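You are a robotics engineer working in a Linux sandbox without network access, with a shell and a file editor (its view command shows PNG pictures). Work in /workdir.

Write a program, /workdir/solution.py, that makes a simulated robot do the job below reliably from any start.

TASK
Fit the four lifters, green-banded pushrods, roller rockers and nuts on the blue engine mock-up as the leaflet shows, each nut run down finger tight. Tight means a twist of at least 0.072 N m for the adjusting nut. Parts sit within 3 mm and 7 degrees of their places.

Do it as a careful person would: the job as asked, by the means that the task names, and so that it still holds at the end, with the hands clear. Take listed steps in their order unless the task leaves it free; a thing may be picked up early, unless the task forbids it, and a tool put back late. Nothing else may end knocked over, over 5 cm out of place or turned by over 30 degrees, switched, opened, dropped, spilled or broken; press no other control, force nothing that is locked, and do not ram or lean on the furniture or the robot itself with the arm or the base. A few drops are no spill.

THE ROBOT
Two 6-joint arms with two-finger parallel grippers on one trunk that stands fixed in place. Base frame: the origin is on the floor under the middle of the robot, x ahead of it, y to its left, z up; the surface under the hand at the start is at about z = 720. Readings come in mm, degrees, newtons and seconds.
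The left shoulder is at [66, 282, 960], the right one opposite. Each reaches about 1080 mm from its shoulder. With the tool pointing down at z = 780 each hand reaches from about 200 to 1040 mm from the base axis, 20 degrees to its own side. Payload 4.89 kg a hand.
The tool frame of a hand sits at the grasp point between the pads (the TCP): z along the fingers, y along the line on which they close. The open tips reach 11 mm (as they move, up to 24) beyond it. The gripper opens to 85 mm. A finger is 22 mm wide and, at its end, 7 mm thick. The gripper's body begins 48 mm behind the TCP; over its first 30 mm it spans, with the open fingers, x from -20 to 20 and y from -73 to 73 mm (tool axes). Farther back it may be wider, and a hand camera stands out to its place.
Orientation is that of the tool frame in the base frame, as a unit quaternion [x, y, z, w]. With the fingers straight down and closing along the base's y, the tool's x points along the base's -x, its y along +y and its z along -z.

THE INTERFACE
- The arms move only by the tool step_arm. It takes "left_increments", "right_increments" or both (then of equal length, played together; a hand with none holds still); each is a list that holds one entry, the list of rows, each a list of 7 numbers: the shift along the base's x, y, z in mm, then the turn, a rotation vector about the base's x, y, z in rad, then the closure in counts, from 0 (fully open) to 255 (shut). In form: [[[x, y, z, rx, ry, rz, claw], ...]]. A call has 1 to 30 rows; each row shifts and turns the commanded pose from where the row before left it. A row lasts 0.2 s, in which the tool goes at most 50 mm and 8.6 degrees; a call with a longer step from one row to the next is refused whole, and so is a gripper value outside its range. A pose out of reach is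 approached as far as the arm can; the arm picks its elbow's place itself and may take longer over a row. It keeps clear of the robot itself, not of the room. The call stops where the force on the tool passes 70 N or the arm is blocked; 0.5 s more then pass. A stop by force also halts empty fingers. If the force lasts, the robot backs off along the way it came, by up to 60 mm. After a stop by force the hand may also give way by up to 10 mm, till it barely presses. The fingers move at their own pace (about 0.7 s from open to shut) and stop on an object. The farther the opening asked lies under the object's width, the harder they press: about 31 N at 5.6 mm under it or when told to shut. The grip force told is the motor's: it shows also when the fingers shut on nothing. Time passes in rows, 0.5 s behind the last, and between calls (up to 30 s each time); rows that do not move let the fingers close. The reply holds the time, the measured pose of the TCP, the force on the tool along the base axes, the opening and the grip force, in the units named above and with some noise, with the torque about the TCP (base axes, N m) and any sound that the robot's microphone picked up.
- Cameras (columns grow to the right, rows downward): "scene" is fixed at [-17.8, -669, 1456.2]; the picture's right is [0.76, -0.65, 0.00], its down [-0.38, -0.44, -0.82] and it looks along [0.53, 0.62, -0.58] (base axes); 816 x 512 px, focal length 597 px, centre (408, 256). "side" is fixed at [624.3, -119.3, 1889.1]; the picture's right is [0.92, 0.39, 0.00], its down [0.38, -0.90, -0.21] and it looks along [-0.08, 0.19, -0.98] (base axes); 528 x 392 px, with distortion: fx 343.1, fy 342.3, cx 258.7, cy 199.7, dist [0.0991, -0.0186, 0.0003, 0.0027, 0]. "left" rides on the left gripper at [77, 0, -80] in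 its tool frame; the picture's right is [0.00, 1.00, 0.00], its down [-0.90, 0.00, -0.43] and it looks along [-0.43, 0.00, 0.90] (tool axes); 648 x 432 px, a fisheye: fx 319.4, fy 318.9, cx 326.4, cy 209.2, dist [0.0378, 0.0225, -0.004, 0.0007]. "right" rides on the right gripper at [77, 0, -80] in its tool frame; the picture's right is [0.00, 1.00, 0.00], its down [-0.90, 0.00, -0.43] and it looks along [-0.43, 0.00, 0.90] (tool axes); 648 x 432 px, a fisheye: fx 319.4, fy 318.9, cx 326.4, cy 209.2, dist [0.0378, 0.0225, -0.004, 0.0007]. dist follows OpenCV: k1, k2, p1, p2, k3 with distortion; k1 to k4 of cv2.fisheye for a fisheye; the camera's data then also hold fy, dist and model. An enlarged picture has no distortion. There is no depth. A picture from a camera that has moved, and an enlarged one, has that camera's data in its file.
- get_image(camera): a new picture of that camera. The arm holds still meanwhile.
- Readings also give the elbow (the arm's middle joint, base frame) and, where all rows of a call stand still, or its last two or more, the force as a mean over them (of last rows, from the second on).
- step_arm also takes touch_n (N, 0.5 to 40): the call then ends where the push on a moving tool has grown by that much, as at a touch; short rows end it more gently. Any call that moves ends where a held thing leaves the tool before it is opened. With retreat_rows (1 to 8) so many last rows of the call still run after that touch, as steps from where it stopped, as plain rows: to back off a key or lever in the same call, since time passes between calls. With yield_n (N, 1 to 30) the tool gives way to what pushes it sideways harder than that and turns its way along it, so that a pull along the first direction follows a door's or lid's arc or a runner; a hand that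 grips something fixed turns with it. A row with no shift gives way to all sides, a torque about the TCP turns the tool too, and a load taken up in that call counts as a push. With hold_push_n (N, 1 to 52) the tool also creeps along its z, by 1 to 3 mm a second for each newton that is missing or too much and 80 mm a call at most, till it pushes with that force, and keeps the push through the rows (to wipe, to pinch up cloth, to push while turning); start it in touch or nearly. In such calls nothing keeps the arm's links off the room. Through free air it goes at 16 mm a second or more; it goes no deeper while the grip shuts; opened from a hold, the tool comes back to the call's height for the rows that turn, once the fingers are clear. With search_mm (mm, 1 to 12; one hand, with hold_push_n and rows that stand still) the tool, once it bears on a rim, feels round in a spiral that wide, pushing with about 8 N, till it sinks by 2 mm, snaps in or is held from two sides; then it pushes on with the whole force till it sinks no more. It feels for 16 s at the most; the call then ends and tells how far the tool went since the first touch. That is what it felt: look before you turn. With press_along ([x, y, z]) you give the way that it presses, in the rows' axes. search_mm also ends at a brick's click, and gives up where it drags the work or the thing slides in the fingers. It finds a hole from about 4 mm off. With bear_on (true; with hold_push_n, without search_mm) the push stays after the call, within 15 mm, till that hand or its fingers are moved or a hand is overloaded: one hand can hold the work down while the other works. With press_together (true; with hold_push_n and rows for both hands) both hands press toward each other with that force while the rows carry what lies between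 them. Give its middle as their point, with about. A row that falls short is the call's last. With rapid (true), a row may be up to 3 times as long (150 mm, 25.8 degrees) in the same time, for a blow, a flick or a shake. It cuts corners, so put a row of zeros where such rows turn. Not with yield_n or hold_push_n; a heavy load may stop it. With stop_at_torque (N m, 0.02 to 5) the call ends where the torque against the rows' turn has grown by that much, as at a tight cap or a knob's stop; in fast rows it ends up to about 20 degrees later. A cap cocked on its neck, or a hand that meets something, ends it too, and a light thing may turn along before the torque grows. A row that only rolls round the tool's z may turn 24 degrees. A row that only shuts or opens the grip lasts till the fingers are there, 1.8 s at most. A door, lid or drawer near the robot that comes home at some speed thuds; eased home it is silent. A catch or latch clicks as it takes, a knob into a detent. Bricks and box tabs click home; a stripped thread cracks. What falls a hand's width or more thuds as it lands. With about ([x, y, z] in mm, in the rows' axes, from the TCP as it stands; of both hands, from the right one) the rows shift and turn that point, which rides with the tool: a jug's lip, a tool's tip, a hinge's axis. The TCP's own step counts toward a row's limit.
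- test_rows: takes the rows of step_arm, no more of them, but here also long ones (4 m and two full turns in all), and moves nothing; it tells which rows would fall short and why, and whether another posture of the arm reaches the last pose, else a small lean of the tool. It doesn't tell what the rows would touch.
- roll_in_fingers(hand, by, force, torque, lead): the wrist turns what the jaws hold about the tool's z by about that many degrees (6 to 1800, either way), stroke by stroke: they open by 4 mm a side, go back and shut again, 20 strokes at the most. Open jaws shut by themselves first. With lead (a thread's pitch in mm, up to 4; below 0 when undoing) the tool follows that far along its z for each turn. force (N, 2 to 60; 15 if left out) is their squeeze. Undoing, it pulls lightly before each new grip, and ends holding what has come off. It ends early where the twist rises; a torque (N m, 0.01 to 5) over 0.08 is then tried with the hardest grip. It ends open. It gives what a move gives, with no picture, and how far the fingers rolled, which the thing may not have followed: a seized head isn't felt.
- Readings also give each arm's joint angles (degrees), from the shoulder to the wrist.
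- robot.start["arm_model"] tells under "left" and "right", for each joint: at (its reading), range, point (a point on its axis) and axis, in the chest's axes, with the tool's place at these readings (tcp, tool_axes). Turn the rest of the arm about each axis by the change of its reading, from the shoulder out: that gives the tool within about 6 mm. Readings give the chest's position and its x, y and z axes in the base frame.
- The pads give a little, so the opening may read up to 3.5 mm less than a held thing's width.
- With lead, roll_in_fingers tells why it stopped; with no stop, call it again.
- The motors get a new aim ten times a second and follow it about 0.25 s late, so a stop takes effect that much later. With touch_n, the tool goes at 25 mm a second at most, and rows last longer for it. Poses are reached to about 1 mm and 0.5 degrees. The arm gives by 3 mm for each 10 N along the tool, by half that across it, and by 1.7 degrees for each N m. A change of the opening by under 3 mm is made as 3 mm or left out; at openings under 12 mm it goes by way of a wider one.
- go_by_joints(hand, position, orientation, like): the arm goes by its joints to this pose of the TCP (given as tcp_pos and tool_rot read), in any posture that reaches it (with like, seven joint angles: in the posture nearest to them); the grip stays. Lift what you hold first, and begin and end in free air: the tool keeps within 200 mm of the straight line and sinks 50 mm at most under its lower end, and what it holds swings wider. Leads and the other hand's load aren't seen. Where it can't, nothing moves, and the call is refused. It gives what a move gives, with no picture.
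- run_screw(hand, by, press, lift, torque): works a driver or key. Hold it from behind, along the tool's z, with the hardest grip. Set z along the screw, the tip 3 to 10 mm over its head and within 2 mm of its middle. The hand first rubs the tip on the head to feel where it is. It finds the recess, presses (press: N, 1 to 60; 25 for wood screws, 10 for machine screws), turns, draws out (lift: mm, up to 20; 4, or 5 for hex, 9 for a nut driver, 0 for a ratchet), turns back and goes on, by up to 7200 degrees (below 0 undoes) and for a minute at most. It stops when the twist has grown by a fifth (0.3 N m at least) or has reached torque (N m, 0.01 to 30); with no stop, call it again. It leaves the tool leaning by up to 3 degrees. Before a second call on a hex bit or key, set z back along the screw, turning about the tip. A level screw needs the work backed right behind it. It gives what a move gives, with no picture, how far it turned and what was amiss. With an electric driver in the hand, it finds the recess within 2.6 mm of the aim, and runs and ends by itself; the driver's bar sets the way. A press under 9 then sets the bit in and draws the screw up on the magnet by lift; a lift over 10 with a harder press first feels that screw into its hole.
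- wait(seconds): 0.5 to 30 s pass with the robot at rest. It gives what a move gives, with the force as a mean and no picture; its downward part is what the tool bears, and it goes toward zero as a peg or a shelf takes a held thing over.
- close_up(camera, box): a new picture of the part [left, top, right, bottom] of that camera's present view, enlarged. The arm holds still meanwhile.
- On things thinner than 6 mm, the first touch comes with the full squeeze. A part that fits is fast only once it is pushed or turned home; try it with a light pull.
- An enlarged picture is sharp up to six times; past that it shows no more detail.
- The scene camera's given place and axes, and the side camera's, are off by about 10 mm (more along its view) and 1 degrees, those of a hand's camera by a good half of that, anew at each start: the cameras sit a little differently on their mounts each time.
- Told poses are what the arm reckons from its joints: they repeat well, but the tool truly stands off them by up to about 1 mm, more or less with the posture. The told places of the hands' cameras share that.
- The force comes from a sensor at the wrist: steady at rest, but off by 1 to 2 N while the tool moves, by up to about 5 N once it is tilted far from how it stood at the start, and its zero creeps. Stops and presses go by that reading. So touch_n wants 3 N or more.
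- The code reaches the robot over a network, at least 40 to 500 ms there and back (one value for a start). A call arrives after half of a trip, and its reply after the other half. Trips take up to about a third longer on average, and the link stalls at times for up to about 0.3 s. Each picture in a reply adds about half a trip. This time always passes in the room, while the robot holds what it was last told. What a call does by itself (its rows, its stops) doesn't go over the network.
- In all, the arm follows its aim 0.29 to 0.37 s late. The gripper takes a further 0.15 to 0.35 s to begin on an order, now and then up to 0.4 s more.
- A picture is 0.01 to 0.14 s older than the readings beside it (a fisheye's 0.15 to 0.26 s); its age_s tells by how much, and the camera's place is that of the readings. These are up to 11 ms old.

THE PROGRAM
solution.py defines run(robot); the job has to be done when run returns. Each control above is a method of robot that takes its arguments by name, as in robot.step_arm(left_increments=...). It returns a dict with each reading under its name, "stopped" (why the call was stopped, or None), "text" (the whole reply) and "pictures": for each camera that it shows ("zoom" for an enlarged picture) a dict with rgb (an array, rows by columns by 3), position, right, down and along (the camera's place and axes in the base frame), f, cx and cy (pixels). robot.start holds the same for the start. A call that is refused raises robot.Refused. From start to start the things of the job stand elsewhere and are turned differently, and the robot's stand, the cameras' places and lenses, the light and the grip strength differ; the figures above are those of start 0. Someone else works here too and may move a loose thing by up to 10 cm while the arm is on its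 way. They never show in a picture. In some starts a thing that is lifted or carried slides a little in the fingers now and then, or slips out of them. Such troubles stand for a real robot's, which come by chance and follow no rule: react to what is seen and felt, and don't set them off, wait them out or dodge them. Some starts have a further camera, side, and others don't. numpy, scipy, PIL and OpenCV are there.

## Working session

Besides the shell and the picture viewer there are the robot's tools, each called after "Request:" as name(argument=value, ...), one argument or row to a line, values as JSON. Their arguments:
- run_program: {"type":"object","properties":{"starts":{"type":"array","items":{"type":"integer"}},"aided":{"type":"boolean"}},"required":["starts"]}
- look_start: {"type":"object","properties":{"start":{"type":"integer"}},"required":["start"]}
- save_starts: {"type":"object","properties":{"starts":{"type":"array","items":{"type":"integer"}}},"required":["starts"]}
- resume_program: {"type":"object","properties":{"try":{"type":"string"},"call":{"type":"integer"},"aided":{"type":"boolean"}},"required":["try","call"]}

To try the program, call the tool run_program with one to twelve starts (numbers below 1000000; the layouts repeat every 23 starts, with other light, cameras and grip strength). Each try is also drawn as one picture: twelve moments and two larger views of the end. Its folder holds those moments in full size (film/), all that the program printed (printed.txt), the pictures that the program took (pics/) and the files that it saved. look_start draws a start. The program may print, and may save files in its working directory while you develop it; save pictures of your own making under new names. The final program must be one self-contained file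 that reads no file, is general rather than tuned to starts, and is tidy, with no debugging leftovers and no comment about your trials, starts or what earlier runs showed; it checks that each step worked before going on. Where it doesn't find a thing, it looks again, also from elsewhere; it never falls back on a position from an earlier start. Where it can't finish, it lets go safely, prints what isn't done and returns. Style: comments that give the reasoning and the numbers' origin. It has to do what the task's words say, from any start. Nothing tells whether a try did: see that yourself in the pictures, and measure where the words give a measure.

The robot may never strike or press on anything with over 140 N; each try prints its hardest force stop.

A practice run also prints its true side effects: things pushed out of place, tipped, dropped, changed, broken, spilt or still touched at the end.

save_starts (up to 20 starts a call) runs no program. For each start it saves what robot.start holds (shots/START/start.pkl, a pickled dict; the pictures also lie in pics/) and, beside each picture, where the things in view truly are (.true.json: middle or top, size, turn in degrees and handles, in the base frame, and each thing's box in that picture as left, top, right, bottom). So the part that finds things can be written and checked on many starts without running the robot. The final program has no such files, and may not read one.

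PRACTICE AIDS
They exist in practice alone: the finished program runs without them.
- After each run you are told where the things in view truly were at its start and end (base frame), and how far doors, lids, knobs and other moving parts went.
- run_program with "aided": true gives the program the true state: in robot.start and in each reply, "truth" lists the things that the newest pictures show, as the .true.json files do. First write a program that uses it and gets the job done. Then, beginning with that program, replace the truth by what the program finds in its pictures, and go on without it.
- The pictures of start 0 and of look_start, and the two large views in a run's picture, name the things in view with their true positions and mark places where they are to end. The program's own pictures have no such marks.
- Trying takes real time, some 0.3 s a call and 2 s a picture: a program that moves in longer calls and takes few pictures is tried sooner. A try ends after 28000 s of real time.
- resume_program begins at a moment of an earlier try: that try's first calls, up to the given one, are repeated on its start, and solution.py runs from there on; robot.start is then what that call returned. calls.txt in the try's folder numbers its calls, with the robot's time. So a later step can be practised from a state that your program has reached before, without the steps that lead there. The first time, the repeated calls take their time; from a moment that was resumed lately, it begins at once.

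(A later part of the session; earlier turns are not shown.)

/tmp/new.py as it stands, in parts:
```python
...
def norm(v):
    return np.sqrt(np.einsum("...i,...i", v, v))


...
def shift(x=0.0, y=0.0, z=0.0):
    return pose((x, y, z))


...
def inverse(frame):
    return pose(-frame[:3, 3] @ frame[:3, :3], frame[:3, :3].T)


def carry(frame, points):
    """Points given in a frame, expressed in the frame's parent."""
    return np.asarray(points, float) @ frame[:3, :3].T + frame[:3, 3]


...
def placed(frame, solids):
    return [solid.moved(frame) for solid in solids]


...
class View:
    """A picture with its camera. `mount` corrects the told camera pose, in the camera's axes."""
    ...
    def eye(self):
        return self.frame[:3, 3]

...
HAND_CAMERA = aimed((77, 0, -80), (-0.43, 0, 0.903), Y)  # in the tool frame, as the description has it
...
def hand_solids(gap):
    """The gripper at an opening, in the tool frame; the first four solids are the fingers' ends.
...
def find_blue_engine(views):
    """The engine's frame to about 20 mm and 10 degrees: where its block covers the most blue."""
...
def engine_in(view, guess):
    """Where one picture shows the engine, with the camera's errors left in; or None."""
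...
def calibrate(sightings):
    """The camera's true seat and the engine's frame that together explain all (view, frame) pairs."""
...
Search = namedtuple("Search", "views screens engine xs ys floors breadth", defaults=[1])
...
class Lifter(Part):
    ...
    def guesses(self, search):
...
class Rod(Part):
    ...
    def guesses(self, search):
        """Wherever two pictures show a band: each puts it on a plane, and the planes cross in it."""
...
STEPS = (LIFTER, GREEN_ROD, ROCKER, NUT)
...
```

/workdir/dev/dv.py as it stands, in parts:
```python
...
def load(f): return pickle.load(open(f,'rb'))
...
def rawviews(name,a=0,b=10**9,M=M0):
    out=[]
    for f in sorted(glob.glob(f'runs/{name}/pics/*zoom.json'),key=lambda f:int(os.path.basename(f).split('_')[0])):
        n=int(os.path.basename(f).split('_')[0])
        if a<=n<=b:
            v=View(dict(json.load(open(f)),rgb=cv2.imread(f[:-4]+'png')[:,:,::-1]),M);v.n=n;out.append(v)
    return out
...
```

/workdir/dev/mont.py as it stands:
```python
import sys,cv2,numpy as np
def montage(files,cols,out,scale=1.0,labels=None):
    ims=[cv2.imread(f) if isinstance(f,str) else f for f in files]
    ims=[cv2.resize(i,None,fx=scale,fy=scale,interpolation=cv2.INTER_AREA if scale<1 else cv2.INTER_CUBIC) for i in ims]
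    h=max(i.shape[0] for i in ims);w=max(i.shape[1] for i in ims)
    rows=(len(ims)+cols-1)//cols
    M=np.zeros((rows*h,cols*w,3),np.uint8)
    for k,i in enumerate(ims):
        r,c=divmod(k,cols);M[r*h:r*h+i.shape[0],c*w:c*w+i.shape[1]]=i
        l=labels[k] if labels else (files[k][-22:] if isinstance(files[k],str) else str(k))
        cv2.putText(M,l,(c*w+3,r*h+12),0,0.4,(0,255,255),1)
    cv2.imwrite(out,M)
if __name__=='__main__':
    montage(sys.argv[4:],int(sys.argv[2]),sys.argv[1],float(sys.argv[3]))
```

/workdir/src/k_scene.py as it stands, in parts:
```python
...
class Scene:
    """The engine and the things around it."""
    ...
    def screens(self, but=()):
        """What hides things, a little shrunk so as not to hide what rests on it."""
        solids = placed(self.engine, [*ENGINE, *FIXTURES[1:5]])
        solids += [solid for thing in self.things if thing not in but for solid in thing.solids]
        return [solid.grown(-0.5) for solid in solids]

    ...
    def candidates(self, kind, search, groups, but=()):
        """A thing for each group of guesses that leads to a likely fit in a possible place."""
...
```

```bash
cd /workdir && sed -n 1,169p src/e_arm.py; cat src/l_plan.py
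```

```text
# ------------------------------------------------------------------------------------- moving

class Room:
    """The solids to keep clear of, stacked so that many distances are had at once."""

    def __init__(self, solids):
        frames = np.array([solid.frame for solid in solids])
        self.origins, self.axes = frames[:, None, :3, 3], frames[:, :3, :3]
        self.half = np.array([solid.half for solid in solids])[:, None]
        self.is_round = np.array([solid.is_round for solid in solids])

    def distances(self, points, which=slice(None)):
        """Signed distances: a row for each solid, a column for each point."""
        q, is_round = np.abs((points - self.origins[which]) @ self.axes[which]), self.is_round[which]
        q[is_round, :, 0], q[is_round, :, 1] = np.hypot(q[is_round, :, 0], q[is_round, :, 1]), 0
        x, y, z = np.moveaxis(q - self.half[which], -1, 0)
        outside = np.sqrt(np.maximum(x, 0) ** 2 + np.maximum(y, 0) ** 2 + np.maximum(z, 0) ** 2)
        return outside + np.minimum(np.maximum(np.maximum(x, y), z), 0)

    def gaps(self, cloud, frame, enough):
        """How far each cluster of a cloud is from the solids; those far from them are skipped."""
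        near = self.distances(carry(frame, cloud.middles)) - cloud.reaches < enough
        result = np.full(len(cloud.points), float(enough))
        if near.any():
            chosen = near.any(0)[cloud.cluster]
            fine = self.distances(carry(frame, cloud.points[chosen]), near.any(1))
            result[chosen] = np.minimum(fine.min(0) - cloud.radii[chosen], enough)
        return np.minimum.reduceat(result, cloud.starts)

    def clearance(self, cloud, frame=np.eye(4), enough=15.0):
        return self.gaps(cloud, frame, enough).min()


class Cloud:
    """A moving body as clusters of balls, given as pairs (middle points, radius)."""

    def __init__(self, clusters):
        self.points = np.vstack([points for points, _ in clusters])
        self.cluster = np.repeat(np.arange(len(clusters)), [len(points) for points, _ in clusters])
        self.starts = np.searchsorted(self.cluster, np.arange(len(clusters)))
        self.radii = np.array([radius for _, radius in clusters], float)[self.cluster]
        self.middles = np.array([points.mean(0) for points, _ in clusters])
        self.reaches = np.array([norm(points - points.mean(0)).max() + radius
                                 for points, radius in clusters])


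@functools.lru_cache(64)
def hand_cloud(gap, load):
    """The hand with what it holds. Behind the fingers the model is coarse and gets 2 mm more."""
    solids = hand_solids(gap)
    return Cloud([(solid.surface(6), 0) for solid in [*solids[:4], *load]]
                 + [(solid.surface(12), 2) for solid in solids[4:]])


def capsules(spans):
    return [Solid(aimed((a + b) / 2, b - a, (0.3, 0.5, 0.7)), (r, r, norm(b - a) / 2 + r), True)
            for a, b, r in spans]


def arm_solids(side, angles):
    """An arm as the other one must keep clear of it."""
    hand = post(0, 0, 115, (-200, 40)).moved(link_frames(side, angles)[-1])
    return [hand, *capsules([(a, b, r + 15) for a, b, r in links(side, angles)])]


def between(a, b, share):
    """The pose at a share of the straight way from a to b."""
    return pose(a[:3, 3] + share * (b - a)[:3, 3], spin(share * swing(a, b)) @ a[:3, :3])


def cheapest(options):
    return min(filter(None, options), key=lambda option: option.cost, default=None)


WayOut = namedtuple("WayOut", "poses cost")


class Planner:
    """Finds free ways for one arm, with one opening and load, through one room."""

    MARGIN = 10.0  # kept on the way, as the arm lags behind its aim and rounds corners
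    LEVERS = np.array([11, 11, 8, 5, 4, 2])  # about how many mm a degree of each joint moves

    def __init__(self, side, room, gap, load=()):
        self.side, self.room, self.hand = side, room, hand_cloud(gap, tuple(load))

    def tool(self, angles):
        return link_frames(self.side, angles)[-1]

    def gaps(self, tool, enough, is_bold=False):
        """How much room each piece of the hand and arm has; None if out of reach.

        A bold reckoning leaves out the allowance for the hand's coarse model, and most of the arm's.
        """
        angles = posture(self.side, tool)
        if angles is None:
            return None
        spans, allowance = links(self.side, angles), 4 if is_bold else 8
        hand = self.room.gaps(self.hand, tool, enough) + is_bold * self.hand.radii[self.hand.starts]
        arm = Cloud([(np.linspace(a, b, int(norm(b - a) / 30) + 2), r + allowance) for a, b, r in spans[1:]])
        itself = Room(capsules(spans[:3])).clearance(self.hand, tool, enough + 15) - 15
        return np.concatenate([hand, self.room.gaps(arm, np.eye(4), enough), [itself]])

    def clearance(self, tool, enough=15.0):
        gaps = self.gaps(tool, enough)
        return -np.inf if gaps is None else gaps.min()

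    def can_rise(self, tool):
        """Whether the way straight up, to above the engine, is free."""
        had = self.clearance(tool)
        return all(self.clearance(shift(z=rise) @ tool) > min(self.MARGIN, had - 0.7 + 0.05 * rise)
                   for rise in RANDOM.permutation(np.arange(10, BENCH_Z + 290 - tool[2, 3], 15)))

    def drawn_out(self, tool, pull):
        """The poses through which the hand goes if it is pulled one way while all things repel it.

        Gives them with a mark for how tight it was, or None if the hand does not come free.
        """
        def nudged(tool, step):  # turns are about the hand's middle, and count in mm at its rim
            middle = carry(tool, -80 * Z)
            return pose(middle + step[:3], spin(step[3:] / 80)) @ shift(*-middle) @ tool

        poses, cost, least = [tool], 0.0, np.minimum(self.gaps(tool, 12) - 0.5, 1)
        for count in range(120):
            gaps, *probes = [self.gaps(nudged(poses[-1], step), 12) for step in 0.5 * np.eye(7, 6, -1)]
            is_stuck = count > 8 and norm((poses[-1] - poses[-8])[:3, 3]) + turned(poses[-1], poses[-8]) < 3
            if is_stuck or any(g is None for g in (gaps, *probes)) or np.any(gaps < least):
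                break
            if count % 4 == 3 and self.can_rise(poses[-1]):
                return WayOut(poses, cost)
            slopes, weights = 2 * (np.array(probes) - gaps), 3 / np.maximum(gaps, 1)
            step = np.linalg.solve(np.eye(6) + slopes * weights @ slopes.T, pull + slopes * weights @ (12 - gaps))
            poses.append(nudged(poses[-1], step * min(0.7, 4 / norm(step))))
            cost += weights.max() ** 2
        return None

    def way_out(self, tool):
        """Tool poses that lead from a tight place to one with the full margin; or None.

        A hand may start up to 9 mm inside the model, which is about what the allowances add to it.
        """
        poses = [tool]
        if not self.can_rise(tool):
            pulls = np.pad(5 * unit([Z, *ring(1, 0.4, 8)]), ((0, 0), (0, 3)))
            way = self.clearance(tool) > -9 and cheapest(self.drawn_out(tool, pull) for pull in pulls)
            if not way:
                return None
            poses = way.poses
        while -9 < self.clearance(poses[-1]) < self.MARGIN and poses[-1][2, 3] < BENCH_Z + 290:
            poses.append(shift(z=4) @ poses[-1])
        return poses

    def is_free(self, a, b, ends):
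        """Whether the way between two postures keeps the margin, which shrinks near the ends."""
        count = int(norm((b - a) * self.LEVERS) / 10) + 2
        for angles in RANDOM.permutation(np.linspace(a, b, count + 1)[1:]):
            needed = min(self.MARGIN, *(had - 0.7 + 0.04 * norm((angles - end) * self.LEVERS)
                                        for end, had in ends))
            if self.clearance(self.tool(angles), self.MARGIN) < needed:
                return False
        return True

    def route(self, start, goal, tries=500):
        """Postures that lead from one tool pose to another, or None.

        A tree of free moves grows from either end, mostly upward, until the two can be joined.
        """


# ------------------------------------------------------------------------------ choosing a grip

# Where the hand takes or leaves a part: the part's frames from there out to free air, the opening
# of the empty hand and its shift out to free air, a mark for how tight it all is, and how the part
# lies while the fingers are open.
Berth = namedtuple("Berth", "frames gap away cost lies")
# A part's move by one arm; without a station it is only set down in a better place.
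Move = namedtuple("Move", "arm thing grip take put station cost")


class GripPlanner:
    """Finds how one arm can take one part and put it somewhere, while the other arm rests."""

    TIGHT, ROOMY = 1.2, 12.0  # the least clearance allowed, and that beyond which more is no gain

    def __init__(self, scene, arm, other, thing, failed):
        self.scene, self.arm, self.thing, self.kind = scene, arm, thing, thing.kind
        self.solids = scene.solids([thing]) + arm_solids(other.side, posture(other.side, other.rest))
        self.room, self.fittings = Room(self.solids), {}
        self.failed = failed  # tool poses at which something went wrong

    def repeats(self, tool):
        """How often something has gone wrong at about this pose."""
        return sum(norm((tool - failed)[:3, 3]) < 12 and turned(tool, failed) < 20 for failed in self.failed)

    def strain(self, grip, frame):
        """A mark for a hand that leans far, closes at a slant or is stretched out; None if it can't."""
        tool = frame @ grip.tool
        angles = posture(self.arm.side, tool, 4) if tool[2, 2] < 0.1 else None
        if angles is None:
            return None
        reserve = np.minimum(angles - JOINT_LOW, JOINT_HIGH - angles)
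        cramp = max(0, 50 - angles[2]) / 12 + max(0, 15 - reserve.min()) / 8
        return (angle(tool[:3, 2], -Z) / 55) ** 3 + 8 * tool[2, 1] ** 2 + cramp + 4 * self.repeats(tool)

    def berth(self, grip, frames):
        """How the hand can hold the part along these frames and leave it at the first; or None."""
        strain = self.strain(grip, frames[0])
        if strain is None:
            return None

        def tightness(gap, tools):  # infinite where the hand does not fit
            planner, cost = Planner(self.arm.side, self.room, gap), 0.0
            for tool in tools:
                clearance = planner.clearance(tool, self.ROOMY)
                if clearance < self.TIGHT or posture(self.arm.side, tool, 2) is None:
                    return np.inf
                cost += 8 / clearance / len(tools)
            return cost

        tool, options = frames[0] @ grip.tool, []
        # The fingers stand 2.5 to 6.5 mm off the part: more forgives errors, less fits between things.
        gaps = list(itertools.takewhile(lambda gap: tightness(gap, [tool]) < np.inf,
                                        (min(grip.width + extra, 85) for extra in (5, 8, 13))))
        carried = tightness(grip.width, [frame @ grip.tool for frame in frames]) if gaps else np.inf
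        if carried == np.inf:
            return None
        # The open fingers can leave in any direction across the line on which they close.
        back, up = -tool[:3, 2], unit(Z - tool[2, 1] * tool[:3, 1])
        itself = Room(placed(frames[0], self.kind.solids))
        for gap, way in itertools.product(gaps, [back, up] if angle(back, up) > 15 else [back]):
            tools = [shift(*far * way) @ tool for far in (0, 10, 25, 48)]
            spare = [itself.clearance(hand_cloud(gap, ()), tool, 8) for tool in tools]
            if min(spare) > 2:
                cost = strain + carried + tightness(gap, tools) + 8 / min(spare)
                options.append(Berth(frames, gap, 48 * way, cost, frames[0]) if cost < np.inf else None)
        return cheapest(options)

    def lifts(self, frame):
        """The shifts by which the part itself comes free: straight up, or else at a slant."""
        room = Room(self.scene.solids(self.scene.holders(self.thing)))
        start = min(0, room.clearance(skin(self.kind), frame))
        ways = [Z, *unit(ring(0.6, 1, 8)), *unit(ring(2, 1, 8))] if self.kind.is_steady else [Z]
        free = [[shift(*far * way) for far in (0, 12, 25, 45)] for way in ways if all(
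            room.clearance(skin(self.kind), shift(*far * way) @ frame) > least
            for far, least in ((6, start - 1), (12, start - 1), (25, start - 0.5), (45, 0)))]
        return free[:1] if free and free[0][1][2, 3] == 12 else free[:3]

    def takes(self, frame, grips):
        """The grips in reach on a part that lies so, with its frame turned to suit: best first."""
        if len(self.kind.turns) > 1 and abs(frame[2, 2]) < 0.99:
            frame = aimed(frame[:3, 3], frame[:3, 2], Z)  # so that one turn closes level
        options = [(self.strain(grip, frame @ way), grip, frame @ way) for way in self.kind.turns
                   for grip in grips if (frame @ way @ grip.tool)[2, 2] < -0.3]
        return sorted(((strain + grip.cost, grip, turned_frame) for strain, grip, turned_frame in options
                       if strain is not None), key=lambda option: option[0])

    def fitting(self, grip):
        """The berth at the first open station that has one for this grip, and that station."""
        if id(grip) not in self.fittings:
            for y in self.scene.open_stations(self.kind):
                way = [self.arm.engine @ shift(y=y) @ frame for frame in self.kind.way]
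                put = cheapest(self.berth(grip, [frame @ about for frame in way])
                               for about in self.kind.turns[:24])
                self.fittings[id(grip)] = put, y
                if put:
                    break
        return self.fittings[id(grip)]

    def direct(self, frame):
        """The best move straight to the engine if the part lies so, or None."""
        lifts, moves = self.lifts(frame), []
        for _, grip, start in self.takes(frame, [grip for grip in self.kind.grips if grip.final]):
            if id(grip) in self.fittings and not self.fitting(grip)[0]:
                continue
            take = cheapest(self.berth(grip, [step @ start for step in lift]) for lift in lifts)
            put, station = self.fitting(grip) if take else (None, None)
            if put:
                moves.append(Move(self.arm, self.thing, grip, take, put, station, grip.cost + take.cost + put.cost))
                if len(moves) == 40:
                    break
        moves.sort(key=lambda move: move.cost)
        return next((move for move in moves[:9:3] if self.is_open(move.grip, move.take)), None)

    def spots(self):
        """A few roomy places to set a part down, on the bench or on one of the engine's boards."""
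        points = [carry(self.scene.engine, lattice(np.arange(-110, 220, 10), np.arange(-420, 420, 10), [0]))]
        points += [carry(board.frame, lattice(np.arange(-90, 91, 10), np.arange(-30, 31, 10), board.kind.middle[2:]))
                   for board in self.scene.loose(PEG_BOARD)]
        points += [carry(board.frame, lattice([-5], [-25, 0, 25], [30])) for board in self.scene.loose(STAND)]
        points = np.vstack(points)
        # A ball 70 mm across has to fit there, and the room at the hand's height counts as well.
        around = (points[:, None] + np.vstack([ring(36, 4, 12), ring(20, 4, 8), [4 * Z]])).reshape(-1, 3)
        points = points[self.room.distances(around).min(0).reshape(len(points), -1).min(1) > 3]
        roominess = sum(np.minimum(self.room.distances(points + z * Z).min(0) / z, 1) for z in (40, 80, 160))
        # Within 200 mm of the bench's edge, a part that slipped might roll off it. Over 700 mm
        # from the shoulder, the hand can't lean all ways.
        edge = np.maximum(30 - carry(inverse(self.scene.engine), points)[:, 0], 0)
        far = np.maximum(norm((points - mirrored(self.arm.side, pose(ARM_BASE))[:3, 3])[:, :2]) - 700, 0)
        spots = []
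        for point in points[np.argsort((edge / 130) ** 2 + far / 400 - roominess)]:
            if len(spots) < 8 and all(norm(point - spot) > 70 for spot in spots):
                if posture(self.arm.side, pose(point) @ DOWN) is not None:
                    spots.append(point)
        return spots

    def is_open(self, grip, take):
        """Whether the empty hand can get to a berth, and the full one away from it."""
        side, load = self.arm.side, placed(inverse(grip.tool), self.kind.solids)
        empty = Planner(side, Room(self.solids + placed(take.lies, self.kind.solids)), take.gap)
        return (empty.way_out(shift(*take.away) @ take.frames[0] @ grip.tool)
                and Planner(side, self.room, grip.width, load).way_out(take.frames[-1] @ grip.tool))

    def pinches(self):
        """Makeshift grips, with their berths, on a part that no proper grip reaches: best first.

        The hand may come at any turn, lean, and stand off to one side: the closing fingers turn
        the part and push it to their middle. The roomiest of many random poses are refined.
        """
        thing = self.thing
        room, points = Room(self.solids + thing.solids), carry(thing.frame, skin(self.kind).points)
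        is_tall = self.kind is not ROCKER and abs(thing.frame[2, 2]) > 0.8
        anchor = points[points[:, 2] > points[:, 2].max() - 20].mean(0) if is_tall else thing.middle
        narrowest = self.kind.grips[0].width

        def tool_at(x):
            yaw, slant, tilt, across, aside, depth = x
            tool = pose(anchor) @ turn(Z, yaw) @ turn(X, slant) @ turn(Y, tilt) @ DOWN
            return tool @ shift(across, aside, depth - fingertip(25))

        def span(tool):  # of the part between the pads
            local = carry(inverse(tool), points)
            ys = local[(np.abs(local[:, 0]) < 11) & (local[:, 2] < fingertip(25)), 1]
            return ys.min(), ys.max()

        def spares(x, gap):  # the room round each piece of the hand, while it is open and as it shuts
            tool = tool_at(x)
            opened = Planner(self.arm.side, room, gap).gaps(tool, 8, is_bold=True)
            if opened is None:
                return None
            for cloud in (hand_cloud(narrowest, ()), hand_cloud((gap + narrowest) // 2, ())):
                closing = self.room.gaps(cloud, tool, 8) + cloud.radii[cloud.starts]
                opened[:len(closing)] = np.minimum(opened[:len(closing)], closing)
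            return opened

        def drawbacks(x, gap):  # how far it is from a square grip 9 mm deep with 7 mm of room all round
            result, gaps = np.full(40, 0.0), spares(x, gap)
            result[:5] = (x[1:] - (0, 0, 0, 0, 9)) / (14, 120, 7, 14, 5)
            if gaps is None:
                return result + 99
            result[-len(gaps):] = np.maximum(7 - gaps, 0) ** 2 / 12
            return result

        def limits(gap):
            aside = 1 if is_tall else min(18, (gap - narrowest) / 2)
            return np.array([(-360, -20, -75, -8, -aside, 2), (720, 20, 75, 8, aside, 12)])

        starts, found = {}, []
        for gap in narrowest + RANDOM.choice([6, 10, 18, 32, 46][:2 if is_tall else 5], 1500):
            x = RANDOM.uniform(*limits(gap)) * (1 / 3, 1, 1, 1, 0.5, 0.3) + (120, 0, 0, 0, 0, 2)
            mark, sort = norm(drawbacks(x, gap)), (x[0] // 30, round(x[2] / 50))
            if mark < starts.get(sort, [np.inf])[0]:
                starts[sort] = mark, x, gap
        for _, x, gap in sorted(starts.values(), key=lambda start: start[0])[:16]:
            best = least_squares(drawbacks, x, bounds=limits(gap), args=[gap], max_nfev=30, xtol=1e-4)
            if drawbacks(best.x, gap)[0] < 50 and spares(best.x, gap).min() > self.TIGHT:
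                tool = tool_at(best.x)
                frame = shift(*-np.mean(span(tool)) * tool[:3, 1]) @ thing.frame
                found.append((Grip(inverse(frame) @ tool, round(np.ptp(span(tool))), 15, False, 85),
                              Berth([frame, shift(z=3) @ frame], gap, 0 * Z, best.cost + 4 * self.repeats(tool),
                                    thing.frame)))
        return sorted(found, key=lambda pinch: pinch[1].cost)

    def set_downs(self, takes, rests):
        """Moves that set the part down on a free spot, from (grip, berth) pairs and ways to rest."""
        for rest, spot in itertools.product(rests, self.spots() if takes else []):
            moves = []
            for yaw, about in itertools.product(range(0, 360, 30), self.kind.turns[:24:12]):
                frame = pose(spot) @ turn(Z, yaw) @ rest @ about
                if self.room.clearance(skin(self.kind), shift(z=6) @ frame) < 4:
                    continue
                puts = ((grip, take, self.berth(grip, [shift(z=z) @ frame for z in (0, 0, 15, 40)]))
                        for grip, take in takes)
                moves += [Move(self.arm, self.thing, grip, take, put, None, grip.cost + take.cost + put.cost)
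                          for grip, take, put in itertools.islice((p for p in puts if p[2]), 1)]
            yield from sorted(moves, key=lambda move: move.cost)[:8]

    def proper_takes(self, frame):
        """The proper grips that reach the part if it lies so, each with its best berth: best first."""
        lifts, takes = self.lifts(frame), {}
        for _, grip, start in self.takes(frame, self.kind.grips):
            take = cheapest(self.berth(grip, [step @ start for step in lift]) for lift in lifts)
            if take and (id(grip) not in takes or take.cost < takes[id(grip)][1].cost):
                takes[id(grip)] = grip, take
        takes = sorted(takes.values(), key=lambda pair: pair[0].cost + pair[1].cost)[:30]
        return takes if any(self.is_open(*take) for take in takes[:3]) else []

    def relays(self, frame):
        """Moves with a proper grip that set the part down, the more useful ways to rest first."""
        moves = self.set_downs(self.proper_takes(frame), self.kind.rests)
        return (move for move in moves if self.is_open(move.grip, move.take))

    def most_useful(self, moves):
        """The first of some set-downs that needs one more relay at most, else the first that allows one."""
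        passable = []
        for move in moves:
            if self.direct(move.put.frames[0]):
                return move
            for relay in itertools.islice(self.relays(move.put.frames[0]), 8):
                if self.direct(relay.put.frames[0]):
                    return move
                passable.append(move)
        return next(iter(passable + moves), None)

    def rescue(self, dearest):
        """A move that sets the part down as it lies, but in the open and better turned; or None."""
        takes = self.proper_takes(self.thing.frame)[:3] or [pinch for pinch in self.pinches()
                                                            if pinch[1].cost < dearest]
        for grip, take in takes:
            axes = pose(axes=take.frames[0][:3, :3])
            rest = shift(z=-carry(axes, skin(self.kind).points)[:, 2].min()) @ axes
            moves = list(itertools.islice(self.set_downs([(grip, take)], [rest]), 24))
            if moves and self.is_open(grip, take):
                return self.most_useful(moves)
        return None
```

```bash
cd /workdir && sed -n 80,120p dev/dv.py; ls runs/041_start690/pics | sed -n 1,14p; cat runs/041_start690/pics/$(ls runs/041_start690/pics | sed -n 11p) | head -c 600; for r in runs/04[12]_*; do echo -n "$r:$(ls $r/pics 2>/dev/null | wc -l) "; done; sed -n 1,120p runs/041_start690/calls.txt | awk '{printf "%s:%s:%s ", $1,$2,substr($4,1,1)}'
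```

```text
    D=load(fs[-1]);D['views']=[(t,s,mkview(v),p) for t,s,v,p in D['views']];return D
KN={'solid lifter':LIFTER,'green-banded pushrod':GREEN_ROD,'roller rocker':ROCKER,'adjusting nut':NUT}
def report(sc,truth):
    o=[];used=set()
    for name,K in KN.items():
        s=K.name[:3]+':'
        for t in truth:
            if t['name']==name:
                c=[th for th in sc.things if th.kind is K and norm(th.middle-t['centre'])<15]
                if c:
                    used.add(id(c[0]));tl=angle(c[0].frame[:3,2],Z);dt=abs(tl-t['tilt'])
                    if K is GREEN_ROD: dt=min(dt,abs(180-tl-t['tilt']))
                    s+=f" {c[0].score*100:.0f}/{norm(c[0].middle-t['centre']):.0f}"+(f"!{dt:.0f}" if dt>12 else '')
                else: s+=f" MISS{carry(inverse(sc.engine),t['centre']).round().astype(int).tolist()}t{t['tilt']:.0f}".replace(', ',',')
        o.append(s)
    for th in sc.things:
        if id(th) not in used:
            if isinstance(th.kind,Board) or th.kind is RED_ROD: o.append(f"{th.kind.name[:2]}{th.score*100:.0f}")
            else: o.append(f"FALSE-{th.kind.name[:3]}{th.score*100:.0f}{carry(inverse(sc.engine),th.middle).round().astype(int).tolist()}".replace(', ',','))
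    return ' '.join(o)
KINDS={k.name:k for k in(LIFTER,GREEN_ROD,RED_ROD,ROCKER,NUT,STAND,PEG_BOARD,PUMP_TRAY)}
class Run:
    def __init__(s,name):
        s.dir=glob.glob(f'runs/{name}')[0];D=load(s.dir+'/ev.pkl');s.ev,s.vs=D['ev'],D['views']
        s.files=sorted(glob.glob(s.dir+'/pics/*zoom.png'),key=lambda f:int(os.path.basename(f).split('_')[0]))
    def view(s,i):
        v=View.__new__(View);v.__dict__.update(s.vs[i]);t,g=v.fingers;v.fingers=placed(t,hand_solids(g)[:10]);v.cache={};v.tool=t
        v.rgb=np.ascontiguousarray(cv2.imread(s.dir+f'/v{i}.jpg' if os.path.exists(s.dir+f'/v{i}.jpg') else s.files[i])[:,:,::-1]);return v
    def at(s,tag,p): return [e for e in s.ev if e['tag']==tag and e['pics']==p][0]
    def views(s,e): return [s.view(i) for i in range(e['pics']-e.get('n',1),e['pics'])]
    def job(s,e):
        r=Run.__new__(Run);r.start=load('shots/0/start.pkl');j=Job(r);j.scene=Scene(e['E'])
        for k,f,sc,st in e['things']: t=Thing(KINDS[k],f,sc);t.station=st;j.scene.things.append(t)
        for a,(E,M,aim,gap) in zip(j.arms,e['arms']):
            a.engine,a.mount,a.aim=E,M,aim;q=posture(a.side,aim)
            a.reply=dict(a.reply,**{a.side+'_tcp_pos':aim[:3,3],a.side+'_tool_rot':Rotation.from_matrix(aim[:3,:3]).as_quat(),a.side+'_finger_gap':gap,a.side+'_joint angles':np.insert(q if q is not None else np.zeros(6),2,0)})
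        return j
def crop(im,v,P,half,k=2,size=400):
    u,w=np.int32(v.project(P)*k);r=int(v.scale(P)*k*half);im=cv2.copyMakeBorder(im,900,900,900,900,0);return cv2.resize(im[900+w-r:900+w+r,900+u-r:900+u+r],(size,size),interpolation=cv2.INTER_AREA)
def rawviews(name,a=0,b=10**9,M=M0):
    out=[]
000_left.json
000_left.png
000_right.json
000_right.png
000_scene.json
000_scene.png
000_side.json
000_side.png
007_zoom.json
007_zoom.png
010_zoom.json
010_zoom.png
012_zoom.json
012_zoom.png
{"position": [430.3, 195.8, 1208.8], "right": [0.8638, 0.5038, 0.0047], "down": [0.3731, -0.646, 0.6659], "along": [0.3386, -0.5735, -0.746], "f": 661.7, "cx": 325.1, "cy": 441.4, "age_s": 0.18}runs/041_start690:728 runs/041_start691:568 runs/041_start693:818 runs/041_start697:644 runs/041_start698:606 runs/041_start699:760 runs/041_start702:542 runs/041_start703:508 runs/042_start692:576 runs/042_start694:618 runs/042_start695:486 runs/042_start696:576 runs/042_start700:646 runs/042_start701:1534 runs/042_start704:462 runs/042_start705:490 1:7.8:s 2:9.3:s 3:16.3:s 4:17.8:s 5:18.0:c 6:23.5:s 7:23.7:c 8:27.2:s 9:27.5:c 10:31.4:s 11:31.6:c 12:34.5:s 13:34.7:c 14:39.0:s 15:39.2:c 16:47.1:s 17:54.2:s 18:56.7:s 19:56.9:c 20:59.7:s 21:60.0:c 22:63.5:s 23:63.7:c 24:67.6:s 25:67.8:c 26:70.9:s 27:71.1:c 28:75.0:s 29:75.2:c 30:83.8:s 31:91.0:s 32:97.9:s 33:102.2:s 34:102.4:c 35:107.1:s 36:107.3:c 37:114.9:s 38:116.0:s 39:116.2:c 40:120.6:s 41:120.8:c 42:121.2:c 43:125.1:s 44:125.3:c 45:125.7:c 46:129.4:s 47:129.6:c 48:130.0:c 49:130.3:c 50:130.7:c 51:134.2:s 52:134.4:c 53:134.8:c 54:135.1:c 55:135.5:c 56:139.2:s 57:139.4:c 58:139.7:c 59:146.9:s 60:149.0:s 61:156.0:s 62:157.3:s 63:157.5:c 64:157.9:c 65:162.2:s 66:162.4:c 67:162.7:c 68:166.4:s 69:166.7:c 70:167.0:c 71:167.4:c 72:167.8:c 73:171.2:s 74:171.5:c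 75:171.9:c 76:172.2:c 77:172.6:c 78:176.2:s 79:176.5:c 80:176.8:c 81:213.6:s 82:213.8:c 83:218.2:s 84:218.4:c 85:223.6:s 86:223.8:c 87:227.1:c 88:232.4:s 89:232.7:c 90:235.6:s 91:235.8:c 92:239.7:s 93:241.0:s 94:242.4:s 95:243.9:s 96:245.4:s 97:246.9:s 98:248.3:s 99:249.8:s 100:251.5:s 101:253.6:s 102:255.5:s 103:263.1:s 104:270.0:s 105:275.9:s 106:283.1:s 107:290.0:s 108:294.3:s 109:294.5:c 110:299.1:s 111:299.4:c 112:307.0:s 113:308.3:s 114:308.5:c 115:313.0:s 116:313.2:c 117:313.6:c 118:317.5:s 119:317.7:c 120:318.1:c 
```

```bash
cd /workdir && sed -n 120,130p dev/dv.py; cat src/i_engine.py; cat src/h_edges.py
```

```text
    out=[]
    for f in sorted(glob.glob(f'runs/{name}/pics/*zoom.json'),key=lambda f:int(os.path.basename(f).split('_')[0])):
        n=int(os.path.basename(f).split('_')[0])
        if a<=n<=b:
            v=View(dict(json.load(open(f)),rgb=cv2.imread(f[:-4]+'png')[:,:,::-1]),M);v.n=n;out.append(v)
    return out
def rawrun(name,E,b=10**9):
    """calibrated views of a run without the hook"""
    V=rawviews(name,0,b,np.eye(4))
    for v in V:
        v.tool=v.told@inverse(HAND_CAMERA);v.fingers=placed(v.tool,hand_solids(85)[:10])


# ---------------------------------------------------------------------------- finding the engine

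def on_bench(x, y, yaw):
    return shift(x, y, BENCH_Z) @ turn(Z, yaw)


def find_blue_engine(views):
    """The engine's frame to about 20 mm and 10 degrees: where its block covers the most blue."""
    maps = []
    for view in views:
        r, g, b = np.moveaxis(cv2.blur(view.rgb, (3, 3))[::3, ::3].astype(np.float32), -1, 0)
        # A miss counts little, as an arm may be in the way.
        maps.append(np.where((b > 1.6 * r + 5) & (b > 1.25 * g), 1, -0.4).astype(np.float32))
    corners = np.array([solid.corners() for solid in (*BLUE_BLOCK, HEAD)])

    def blue_area(place):  # in square mm; the head is not blue, and hides some of the block
        frame, total = on_bench(*place), 0.0
        for view, blue in zip(views, maps):
            painted = np.zeros(blue.shape, np.float32)
            outlines = np.clip(view.project(carry(frame, corners)) / 3, -999, 999)
            for outline, colour in zip(np.int32(16 * outlines), (1, 1, 0)):
                cv2.fillConvexPoly(painted, cv2.convexHull(outline), colour, shift=4)
            total += np.vdot(painted, blue) * (3 * norm(frame[:3, 3] - view.eye) / view.focal[0]) ** 2
        return total

    # All of the bench within the arms' reach is tried coarsely, and the best places ever more finely.
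    places = lattice(np.arange(300, 950, 40), np.arange(-700, 700, 40), np.arange(-80, 81, 40))
    best = sorted(places, key=blue_area)[-4:]
    for size in (16, 8, 4):
        best = [max(place + size * lattice(*[np.arange(-2, 3)] * 3), key=blue_area) for place in best]
    place = max(best, key=blue_area)
    return on_bench(*place), blue_area(place)


# The two guide plates are flat and distinct, so they are looked for first. The base plate with its
# bolts, the studs, the valves and the bores then pin the frame down.
GUIDE_EDGES = np.vstack(
    [straight([(-34, y, 225), (10, y, 225)], 5) for y in (-88, -22, 22, 88)]
    + [straight([(-34, y + dy, 225), (-25, y + dy, 225)], 4) for y in STATIONS for dy in (-4.3, 4.3)]
    + [straight([(-24.4, y - half, 225), (-24.4, y + half, 225)], 3)
       for y, half in [(55, 9), (-55, 9), *zip(STATIONS, [4] * 4)]])
ENGINE_SHAPE = Shape(
    GUIDE_EDGES, rectangle((-93, 122.5), (-145, 145), 8, 14),
    *[rim(7.7, 9, 12, at=(x, y)) for x in (-82, 112) for y in (-134, 134)],
    *[flanks(5.3, (240, 270), 4, (0, y)) for y in STATIONS],
    *[rim(radius, z, 12, at=(x, y)) for y in STATIONS for x, radius, z in
      ((VALVE_X, 4.1, 266.2), (VALVE_X, 14.5, 260.6), (0, 4, 275.8), (BORE_X, 11.5, 74.5))])
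ENGINE_SCREENS = [solid.grown(-1) for solid in (HEAD, *BLUE_BLOCK)]
ENGINE_SCREENS += [post(VALVE_X, y, 13.5, (215, 256)) for y in STATIONS]


def engine_in(view, guess):
    """Where one picture shows the engine, with the camera's errors left in; or None."""
    frames = [frame for lift in range(-21, 22, 7) for frame in scan(
        [view], shift(z=lift) @ guess, (-90, 60), (-140, 140), GUIDE_EDGES, np.arange(-15, 16, 1.5), [], 2)]
    frame, _ = ENGINE_SHAPE.fit([view], frames)
    frame, score = ENGINE_SHAPE.fit([view], frame, placed(frame, ENGINE_SCREENS), reach=3)
    return frame if score > 0.45 else None  # false fits stay under 0.3


def calibrate(sightings):
    """The camera's true seat and the engine's frame that together explain all (view, frame) pairs."""
    marks = []
    for view, frame in sightings:
        shown = ENGINE_SHAPE.compare(view, frame[None], placed(frame, ENGINE_SCREENS))[-1][0]
        marks.append((view, ENGINE_SHAPE.points[shown], view.project(carry(frame, ENGINE_SHAPE.points[shown]))))

    def unpack(x):
        return pose(x[:3], spin(np.radians(x[3:6]))), shift(z=x[6]) @ on_bench(*x[7:])

    def misses(x):
        mount, engine = unpack(x)
        seen = [view.project(carry(view.told @ inverse(view.told @ mount) @ engine, points)) - pixels
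                for view, points, pixels in marks]
        # The usual errors of the seat and of the bench's height hold what the views leave open.
        return np.append(np.vstack(seen) / 12, x[:7] / (4, 4, 8, 0.5, 0.5, 0.5, 0.7))

    first = sightings[0][1]
    return unpack(least_squares(misses, [0] * 7 + [*first[:2, 3], heading(first)]).x)


# ------------------------------------------------------------------- matching shapes to pictures

def shades(rgb):
    """Brightness and warmth as logarithms, so that edges in the shade count like lit ones."""
    r, g, b = np.moveaxis(np.log(rgb + np.float32(12)), -1, 0)
    return np.dstack([(r + g + b) / 3, 0.7 * (r - b)])


def golden(rgb):
    """From 0 to 1. Gold has next to no blue in it, while wood has over half as much as green."""
    r, g, b = np.moveaxis(rgb, -1, 0)
    return np.clip((0.52 - (b + 2) / (g + 1)) / 0.3, 0, 1) * (r > 0.8 * g)


def green(rgb):
    r, g, b = np.moveaxis(rgb, -1, 0)
    return (g > 1.1 * r + 3) & (g > 1.2 * b + 3)


def red(rgb):
    r, g, b = np.moveaxis(rgb, -1, 0)
    return (r > 2.2 * g + 5) & (r > 2.2 * b + 5)


def gilding(rgb):
    """How golden each pixel is, and how much it glares: gold turns white where it mirrors a lamp."""
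    rgb = cv2.GaussianBlur(np.float32(rgb), (0, 0), 1)
    return np.dstack([golden(rgb), np.clip((rgb[..., 1] - 170) / 120, 0, 1)])


def tint(colour, views, points, screens):
    """For each point, the share of the pictures showing it in which it has that colour."""
    total, looks = np.zeros(len(points)), np.full(len(points), 0.3)
    for view in views:
        seen = view.shows(points, screens)
        total[seen] += colour(view.colours(points[seen]))
        looks[seen] += 1
    return total / looks


class Edges:
    """A picture's edges, indexed so that the nearest one of a given direction is had at once."""

    DIRECTIONS = 12

    def __init__(self, channels):
        smooth = np.atleast_3d(cv2.GaussianBlur(channels, (0, 0), 1.3))
        slopes = np.stack(np.gradient(smooth, axis=(1, 0)), -1)
        slope = np.take_along_axis(slopes, norm(slopes).argmax(2)[..., None, None], 2)[:, :, 0]
        strength = norm(slope)
        # Cameras differ in grain and contrast, so an edge has to be 1.6 to 3.2 times the grain.
        grain = max(np.median(strength), 0.03 * strength.max())
        dx, dy = np.int16(np.moveaxis(slope, -1, 0) * 100 / grain).copy()
        v, u = np.nonzero(cv2.Canny(dx, dy, 160, 320, L2gradient=True))
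        kept = np.sort(np.argsort(-strength[v, u])[:2 ** 16 - 1])  # 16 bits keep the index small
        v, u = v[kept], u[kept]
        pixels, across = np.column_stack([u, v]), unit(slope[v, u])
        profile = [ndimage.map_coordinates(strength, (pixels + k * across).T[::-1], order=1)
                   for k in (-1, 0, 1)]
        # The last point, far outside the picture, stands for no edge at all.
        self.points = np.float32(np.vstack([pixels + summit(*profile)[:, None] * across, (1e4, 1e4)]))
        self.nearest = np.zeros((self.DIRECTIONS, *strength[::2, ::2].shape), np.uint16)
        for nearest, direction in zip(self.nearest, ring(1, 0, 2 * self.DIRECTIONS)):
            # The directions lie 15 degrees apart; 17 to either side lets them overlap.
            chosen = np.flatnonzero(np.abs(across @ direction[:2]) > np.cos(np.radians(17)))
            owner = np.full(nearest.shape, -1)
            owner[v[chosen] // 2, u[chosen] // 2] = chosen
            _, labels = cv2.distanceTransformWithLabels(np.uint8(owner < 0), cv2.DIST_L2, 3,
                                                        labelType=cv2.DIST_LABEL_PIXEL)
            nearest[:] = np.append(len(pixels), owner[owner >= 0])[labels]


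def edge_misses(view, channels, points, tangents):
    """How far the nearest like-directed edge lies from each point: in all, and straight across."""
    if channels not in view.cache:
        view.cache[channels] = Edges(channels(view.rgb))
    edges, pixels = view.cache[channels], view.project(points)
    along = unit(view.project(points + tangents) - pixels)
    direction = np.rint(np.arctan2(along[..., 0], -along[..., 1]) * edges.DIRECTIONS / np.pi)
    u, v = np.moveaxis(np.clip(pixels + 0.5, 0, view.size - 1).astype(int) // 2, -1, 0)
    miss = edges.points[edges.nearest[direction.astype(int) % edges.DIRECTIONS, v, u]] - pixels
    across = miss[..., 0] * along[..., 1] - miss[..., 1] * along[..., 0]
    beside = np.maximum(np.abs(np.sum(miss * along, -1)) - 2, 0)  # the index is 2 pixels coarse
    size = (points - view.eye) @ view.frame[:3, 2] / view.focal[0]
    return np.hypot(across, beside) * size, across * size, view.within(pixels)


def creases(points, tangents, face, other=None, radius=0.0):
    """Edge samples. One shows where either of its faces does; a radius makes it a round flank."""
    columns = np.broadcast_arrays(points, unit(tangents), face, face if other is None else other)
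    return np.column_stack([*columns, np.full(len(points), radius)])


def straight(corners, spacing, face=Z):
    """Edge samples along a chain of corners."""
    corners, result = np.asarray(corners, float), []
    for a, b in zip(corners, corners[1:]):
        count = max(1, round(norm(b - a) / spacing))
        result.append(creases(a + np.outer((np.arange(count) + 0.5) / count, b - a), b - a, face))
    return np.vstack(result)


def rim(radius, z, count, face=Z, outer=False, at=(0, 0)):
    """A circle round an upright axis. An outer one also shows with the flank that it borders."""
    out = ring(1, 0, count)
    return creases(radius * out + (*at, z), np.cross(Z, out), face, out if outer else None)


def flanks(radius, zs, count, at=(0, 0)):
    """The two outlines of an upright cylinder."""
    points = np.linspace((*at, zs[0]), (*at, zs[1]), 2 * count + 1)[1::2]
    return np.vstack([creases(points, way, X, -X, radius) for way in (Z, -Z)])


def dome(radius, z):
    """The outline of a ball at the end of a rod."""
    tangents = ring(1, 0, 12)
    return creases(np.tile(z * Z, (12, 1)), tangents, np.cross(tangents, z * Z), radius=radius)


def rectangle(xs, ys, z, spacing):
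    return straight([(xs[i], ys[j], z) for i, j in ((0, 0), (1, 0), (1, 1), (0, 1), (0, 0))], spacing)


def prism(profile):
    """A body whose profile runs anticlockwise in the x-z plane; y gives its half width there."""
    profile, edges = np.array(profile, float), []
    ahead = np.roll(profile, -1, 0)
    faces = unit(np.cross(Y, ahead - profile))
    for a, b, face, before in zip(profile, ahead, faces, np.roll(faces, 1, 0)):
        for side in (1, -1):
            line = straight(np.array([a, b]) * (1, side, 1), 5)
            edges.append(creases(line[:, :3], line[:, 3:6], face, side * Y))
        if (b - a) @ before < 0:
            edges.append(creases(a * [(1, 0.6, 1), (1, -0.6, 1)], Y, face, before))
    return np.vstack(edges)


def hexagon(across_flats, zs):
    corners = ring(across_flats / np.sqrt(3), 0, 6)
    flats = (corners + np.roll(corners, -1, 0)) / 2
    return np.vstack([creases(corners + z * Z, Z, flats, np.roll(flats, 1, 0))
                      for z in np.linspace(*zs, 5)[1:-1]]
                     + [creases(flats + z * Z, np.cross(Z, flats), flats, end) for z, end in zip(zs, (None, Z))])


class Shape:
    """The edges by which a thing is known. Gold things are matched by their outline alone."""

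    def __init__(self, *edges, channels=shades):
        edges, self.channels = np.vstack(edges), channels
        self.points, self.tangents, self.face, self.other = np.split(edges[:, :12], 4, 1)
        self.radii = edges[:, 12:]

    def compare(self, view, frames, screens):
        """For each frame and sample: its place, the way across, the misses, and if it shows."""
        axes, origins = frames[:, :3, :3], frames[:, None, :3, 3]
        sight = unit((view.eye - origins) @ axes - self.points)
        first, second = (np.sum(sight * face, -1) > 0 for face in (self.face, self.other))
        across = unit(np.cross(sight, self.tangents))
        offsets, across, tangents = (vectors @ axes.transpose(0, 2, 1) for vectors in
                                     (self.points + self.radii * across, across, self.tangents))
        distance, miss, shown = edge_misses(view, self.channels, origins + offsets, tangents)
        shown &= first ^ second if self.channels is gilding else first | second
        shown &= np.abs(np.sum(sight * self.tangents, -1)) < 0.97
        shown[shown] = ~hidden(view.eye, (origins + offsets)[shown], [*screens, *view.fingers])
        return offsets, across, distance, miss, shown

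    def shares(self, views, frames, screens, tolerance):
        """For each frame, the share of the edges in view that the pictures bear out."""
        found, shown = 0.0, 0.0
        for view in views:
            _, _, distance, _, visible = self.compare(view, frames, screens)
            found += np.sum(visible * np.exp(-(distance / tolerance) ** 2 / 2), 1)
            shown += np.sum(visible, 1)
        return found / np.maximum(shown, 0.3 * len(self.points))

    def score(self, views, frame, screens=(), tolerance=0.7):
        """How well a frame fits, from 0 (no better than frames beside it) to 1."""
        beside = [shift(*way) @ frame @ turn(frame[2, :3], 35 * (-1) ** k) for k, way in enumerate(ring(5, 0, 8))]
        share, *chance = self.shares(views, np.array([frame, *beside]), screens, tolerance)
        return (share - np.mean(chance)) / (1 - np.mean(chance))

    def fit(self, views, frames, screens=(), reach=4.0, free=(1, 1, 1, 1, 1, 1), axes=np.eye(3)):
        """Draws guessed frames onto the edges, dropping the worse; gives the best and its score.

        `free` tells whether a frame may shift along and turn about each of the axes.
        """
        frames = np.array(frames, float).reshape(-1, 4, 4)
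        if not len(frames) or not views:
            return np.eye(4), 0.0
        extent = norm(self.points - self.points.mean(0)).mean()
        both = np.kron(np.eye(2), axes)
        damping = both * (0.3 * np.repeat([1, extent ** 2], 3) / np.maximum(free, 1e-7)) @ both.T
        for tolerance in np.geomspace(reach, 0.45, 14):  # it narrows to about a pixel
            system, pull, found, shown = damping, 0.0, 0.0, 0.0
            for view in views:
                offsets, across, distance, miss, visible = self.compare(view, frames, screens)
                weight = visible * np.exp(-(distance / tolerance) ** 2 / 2)
                lever = np.concatenate([across, np.cross(offsets, across)], -1)
                weighted = (lever * weight[..., None]).transpose(0, 2, 1)
                system, pull = system + weighted @ lever, pull + weighted @ miss[..., None]
                found, shown = found + weight.sum(1), shown + visible.sum(1)
            steps = np.linalg.solve(system, pull)[..., 0]
            frames[:, :3, 3] += steps[:, :3]
            frames[:, :3, :3] = Rotation.from_rotvec(steps[:, 3:]).as_matrix() @ frames[:, :3, :3]
            if tolerance < 0.6 * reach:
                order = np.argsort(-found / np.maximum(shown, 0.3 * len(self.points)))
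                frames = frames[order[:max(4, int(0.65 * len(frames)))]]
        best = frames[self.shares(views, frames, screens, 0.7).argmax()]
        return best, self.score(views, best, screens)

    def offset(self, view, frame, screens):
        """How far, across the line of sight, one picture shows the thing beside a frame; and the score."""
        fitted, score = self.fit([view], frame, screens, 3, (1, 1, 0, 0, 0, 0), view.frame[:3, :3])
        return (fitted - frame)[:3, 3], score


def scan(views, frame, xs, ys, edges, yaws, screens, count):
    """Lays a level figure at every place and turn within a range; gives the likeliest frames."""
    step, level = 2.0, ring(1, 0, 24)[:12]
    xs, ys = np.arange(*xs, step), np.arange(*ys, step)
    grid = carry(frame, lattice(xs, ys, edges[:1, 2]))
    support, looks = np.zeros((12, len(grid)), np.float32), np.full(len(grid), 0.3, np.float32)
    for view in views:
        seen = view.shows(grid, screens)
        distance, _, _ = edge_misses(view, shades, grid[None, seen], (level @ frame[:3, :3].T)[:, None])
        support[:, seen] += np.exp(-(distance / 1.2) ** 2 / 2)
        looks[seen] += 1
    support -= 0.7 * support.mean(0)  # clutter has edges of all directions, and proves little
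    pad = int(norm(edges[:, :2]).max() / step) + 2
    support = np.pad((support / looks).reshape(12, len(xs), len(ys)), ((0, 0), (pad, pad), (pad, pad)))
    totals = np.zeros((len(yaws), len(xs), len(ys)), np.float32)
    # Summing the roots of its four sides favours a whole figure over one long straight edge.
    lengthwise = np.abs(edges[:, 3]) > np.abs(edges[:, 4])
    sides = 2 * lengthwise + (np.where(lengthwise, edges[:, 1], edges[:, 0]) > 0)
    for total, yaw in zip(totals, yaws):
        cells = np.rint(carry(turn(Z, yaw), edges[:, :3]) / step).astype(int) + pad
        cells[:, 2] = np.abs(carry(turn(Z, yaw), edges[:, 3:6]) @ level.T).argmax(1)
        for side in (cells[sides == k] for k in np.unique(sides)):
            backing = sum(support[k, i:i + len(xs), j:j + len(ys)] for i, j, k in side)
            total += np.sqrt(np.maximum(backing, 0) / len(side))
    best = totals.max(0)
    peaks = np.argwhere((best == ndimage.maximum_filter(best, 7)) & (best > 0))
    peaks = sorted(map(tuple, peaks), key=lambda cell: -best[cell])[:count]
    return [frame @ shift(xs[i], ys[j]) @ turn(Z, yaws[totals[:, i, j].argmax()]) for i, j in peaks]
```

```bash
cd /workdir && cat > tmp/y1.py <<'EOF'
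exec(open('dev/dv.py').read())
for name in sys.argv[1:]:
    st=[View(dict(json.load(open(f)),rgb=cv2.imread(f[:-4]+'png')[:,:,::-1])) for f in glob.glob(f'runs/{name}/pics/000_*.json')]
    E,_=find_blue_engine(st)
    calls=[l.split() for l in open(f'runs/{name}/calls.txt')]
    calls=[c for c in calls if c[0].isdigit()]
    end=next(int(a[0]) for a,b in zip(calls,calls[1:]) if int(a[0])>60 and float(b[1])-float(a[1])>15)
    V=rawviews(name,0,end,np.eye(4))
    for v in V: v.fingers=placed(v.told@inverse(HAND_CAMERA),hand_solids(85)[:10])
    C=[]
    for g in (V[:6],V[6:12]):
        S=[(v,engine_in(v,E)) for v in g];C.append(calibrate([s for s in S if s[1] is not None]));E=C[-1][1]
    first_left=norm((shift(300,600,1230)-E)[:3,3])<norm((shift(300,-600,1230)-E)[:3,3])
    L,R=C if first_left else C[::-1]
    W=V[12:]
    for k,v in enumerate(W):
        M=C[0][0] if k<3 else (L if carry(inverse(E),v.eye)[1]>0 else R)[0]
        v.frame=v.told@M
    sc=Scene(E);S=Search(W,sc.screens(),sc.engine,*sc.UPON);t0=time.time();o=[]
    for K in STEPS:
        c=sc.candidates(K,S,K.guesses(S))
        o.append((K.name,[(carry(inverse(E),t.middle).round().astype(int).tolist(),round(float(t.score),2)) for t in sorted(c,key=lambda t:-t.score)][:2]))
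    print(name,round(time.time()-t0),o,flush=True)
EOF
(OMP_NUM_THREADS=1 python -W ignore tmp/y1.py 041_start690 041_start693 042_start695 041_start698 > tmp/y1a.txt 2>&1 &) ; OMP_NUM_THREADS=1 python -W ignore tmp/y1.py 042_start700 041_start702 042_start704 041_start697 > tmp/y1b.txt 2>&1; sleep 20; cat tmp/y1a.txt tmp/y1b.txt
```

```text
041_start690 10 [('lifter', [([-51, -49, 245], 0.65)]), ('pushrod', [([165, 245, 88], 0.58), ([165, 245, 88], 0.58)]), ('rocker', []), ('nut', [])]
041_start693 11 [('lifter', []), ('pushrod', [([45, 304, 90], 0.75), ([45, 208, 90], 0.63)]), ('rocker', []), ('nut', [])]
042_start695 13 [('lifter', []), ('pushrod', [([39, 313, 89], 0.69), ([37, 216, 89], 0.61)]), ('rocker', []), ('nut', [])]
041_start698 15 [('lifter', []), ('pushrod', [([130, 270, 89], 0.69), ([122, 221, 89], 0.59)]), ('rocker', []), ('nut', [])]
042_start700 16 [('lifter', []), ('pushrod', [([47, 304, 89], 0.67), ([47, 304, 89], 0.66)]), ('rocker', []), ('nut', [])]
041_start702 10 [('lifter', [([-53, 94, 237], 0.56), ([-64, 54, 234], 0.53)]), ('pushrod', [([151, 232, 89], 0.72), ([151, 232, 89], 0.72)]), ('rocker', []), ('nut', [([-54, 99, 231], 0.6), ([-53, 88, 231], 0.59)])]
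042_start704 16 [('lifter', [([-60, -19, 83], 0.37)]), ('pushrod', [([45, 304, 90], 0.73), ([110, 303, 89], 0.61)]), ('rocker', []), ('nut', [])]
041_start697 13 [('lifter', []), ('pushrod', [([36, 286, 90], 0.7), ([36, 286, 90], 0.69)]), ('rocker', []), ('nut', [])]
```

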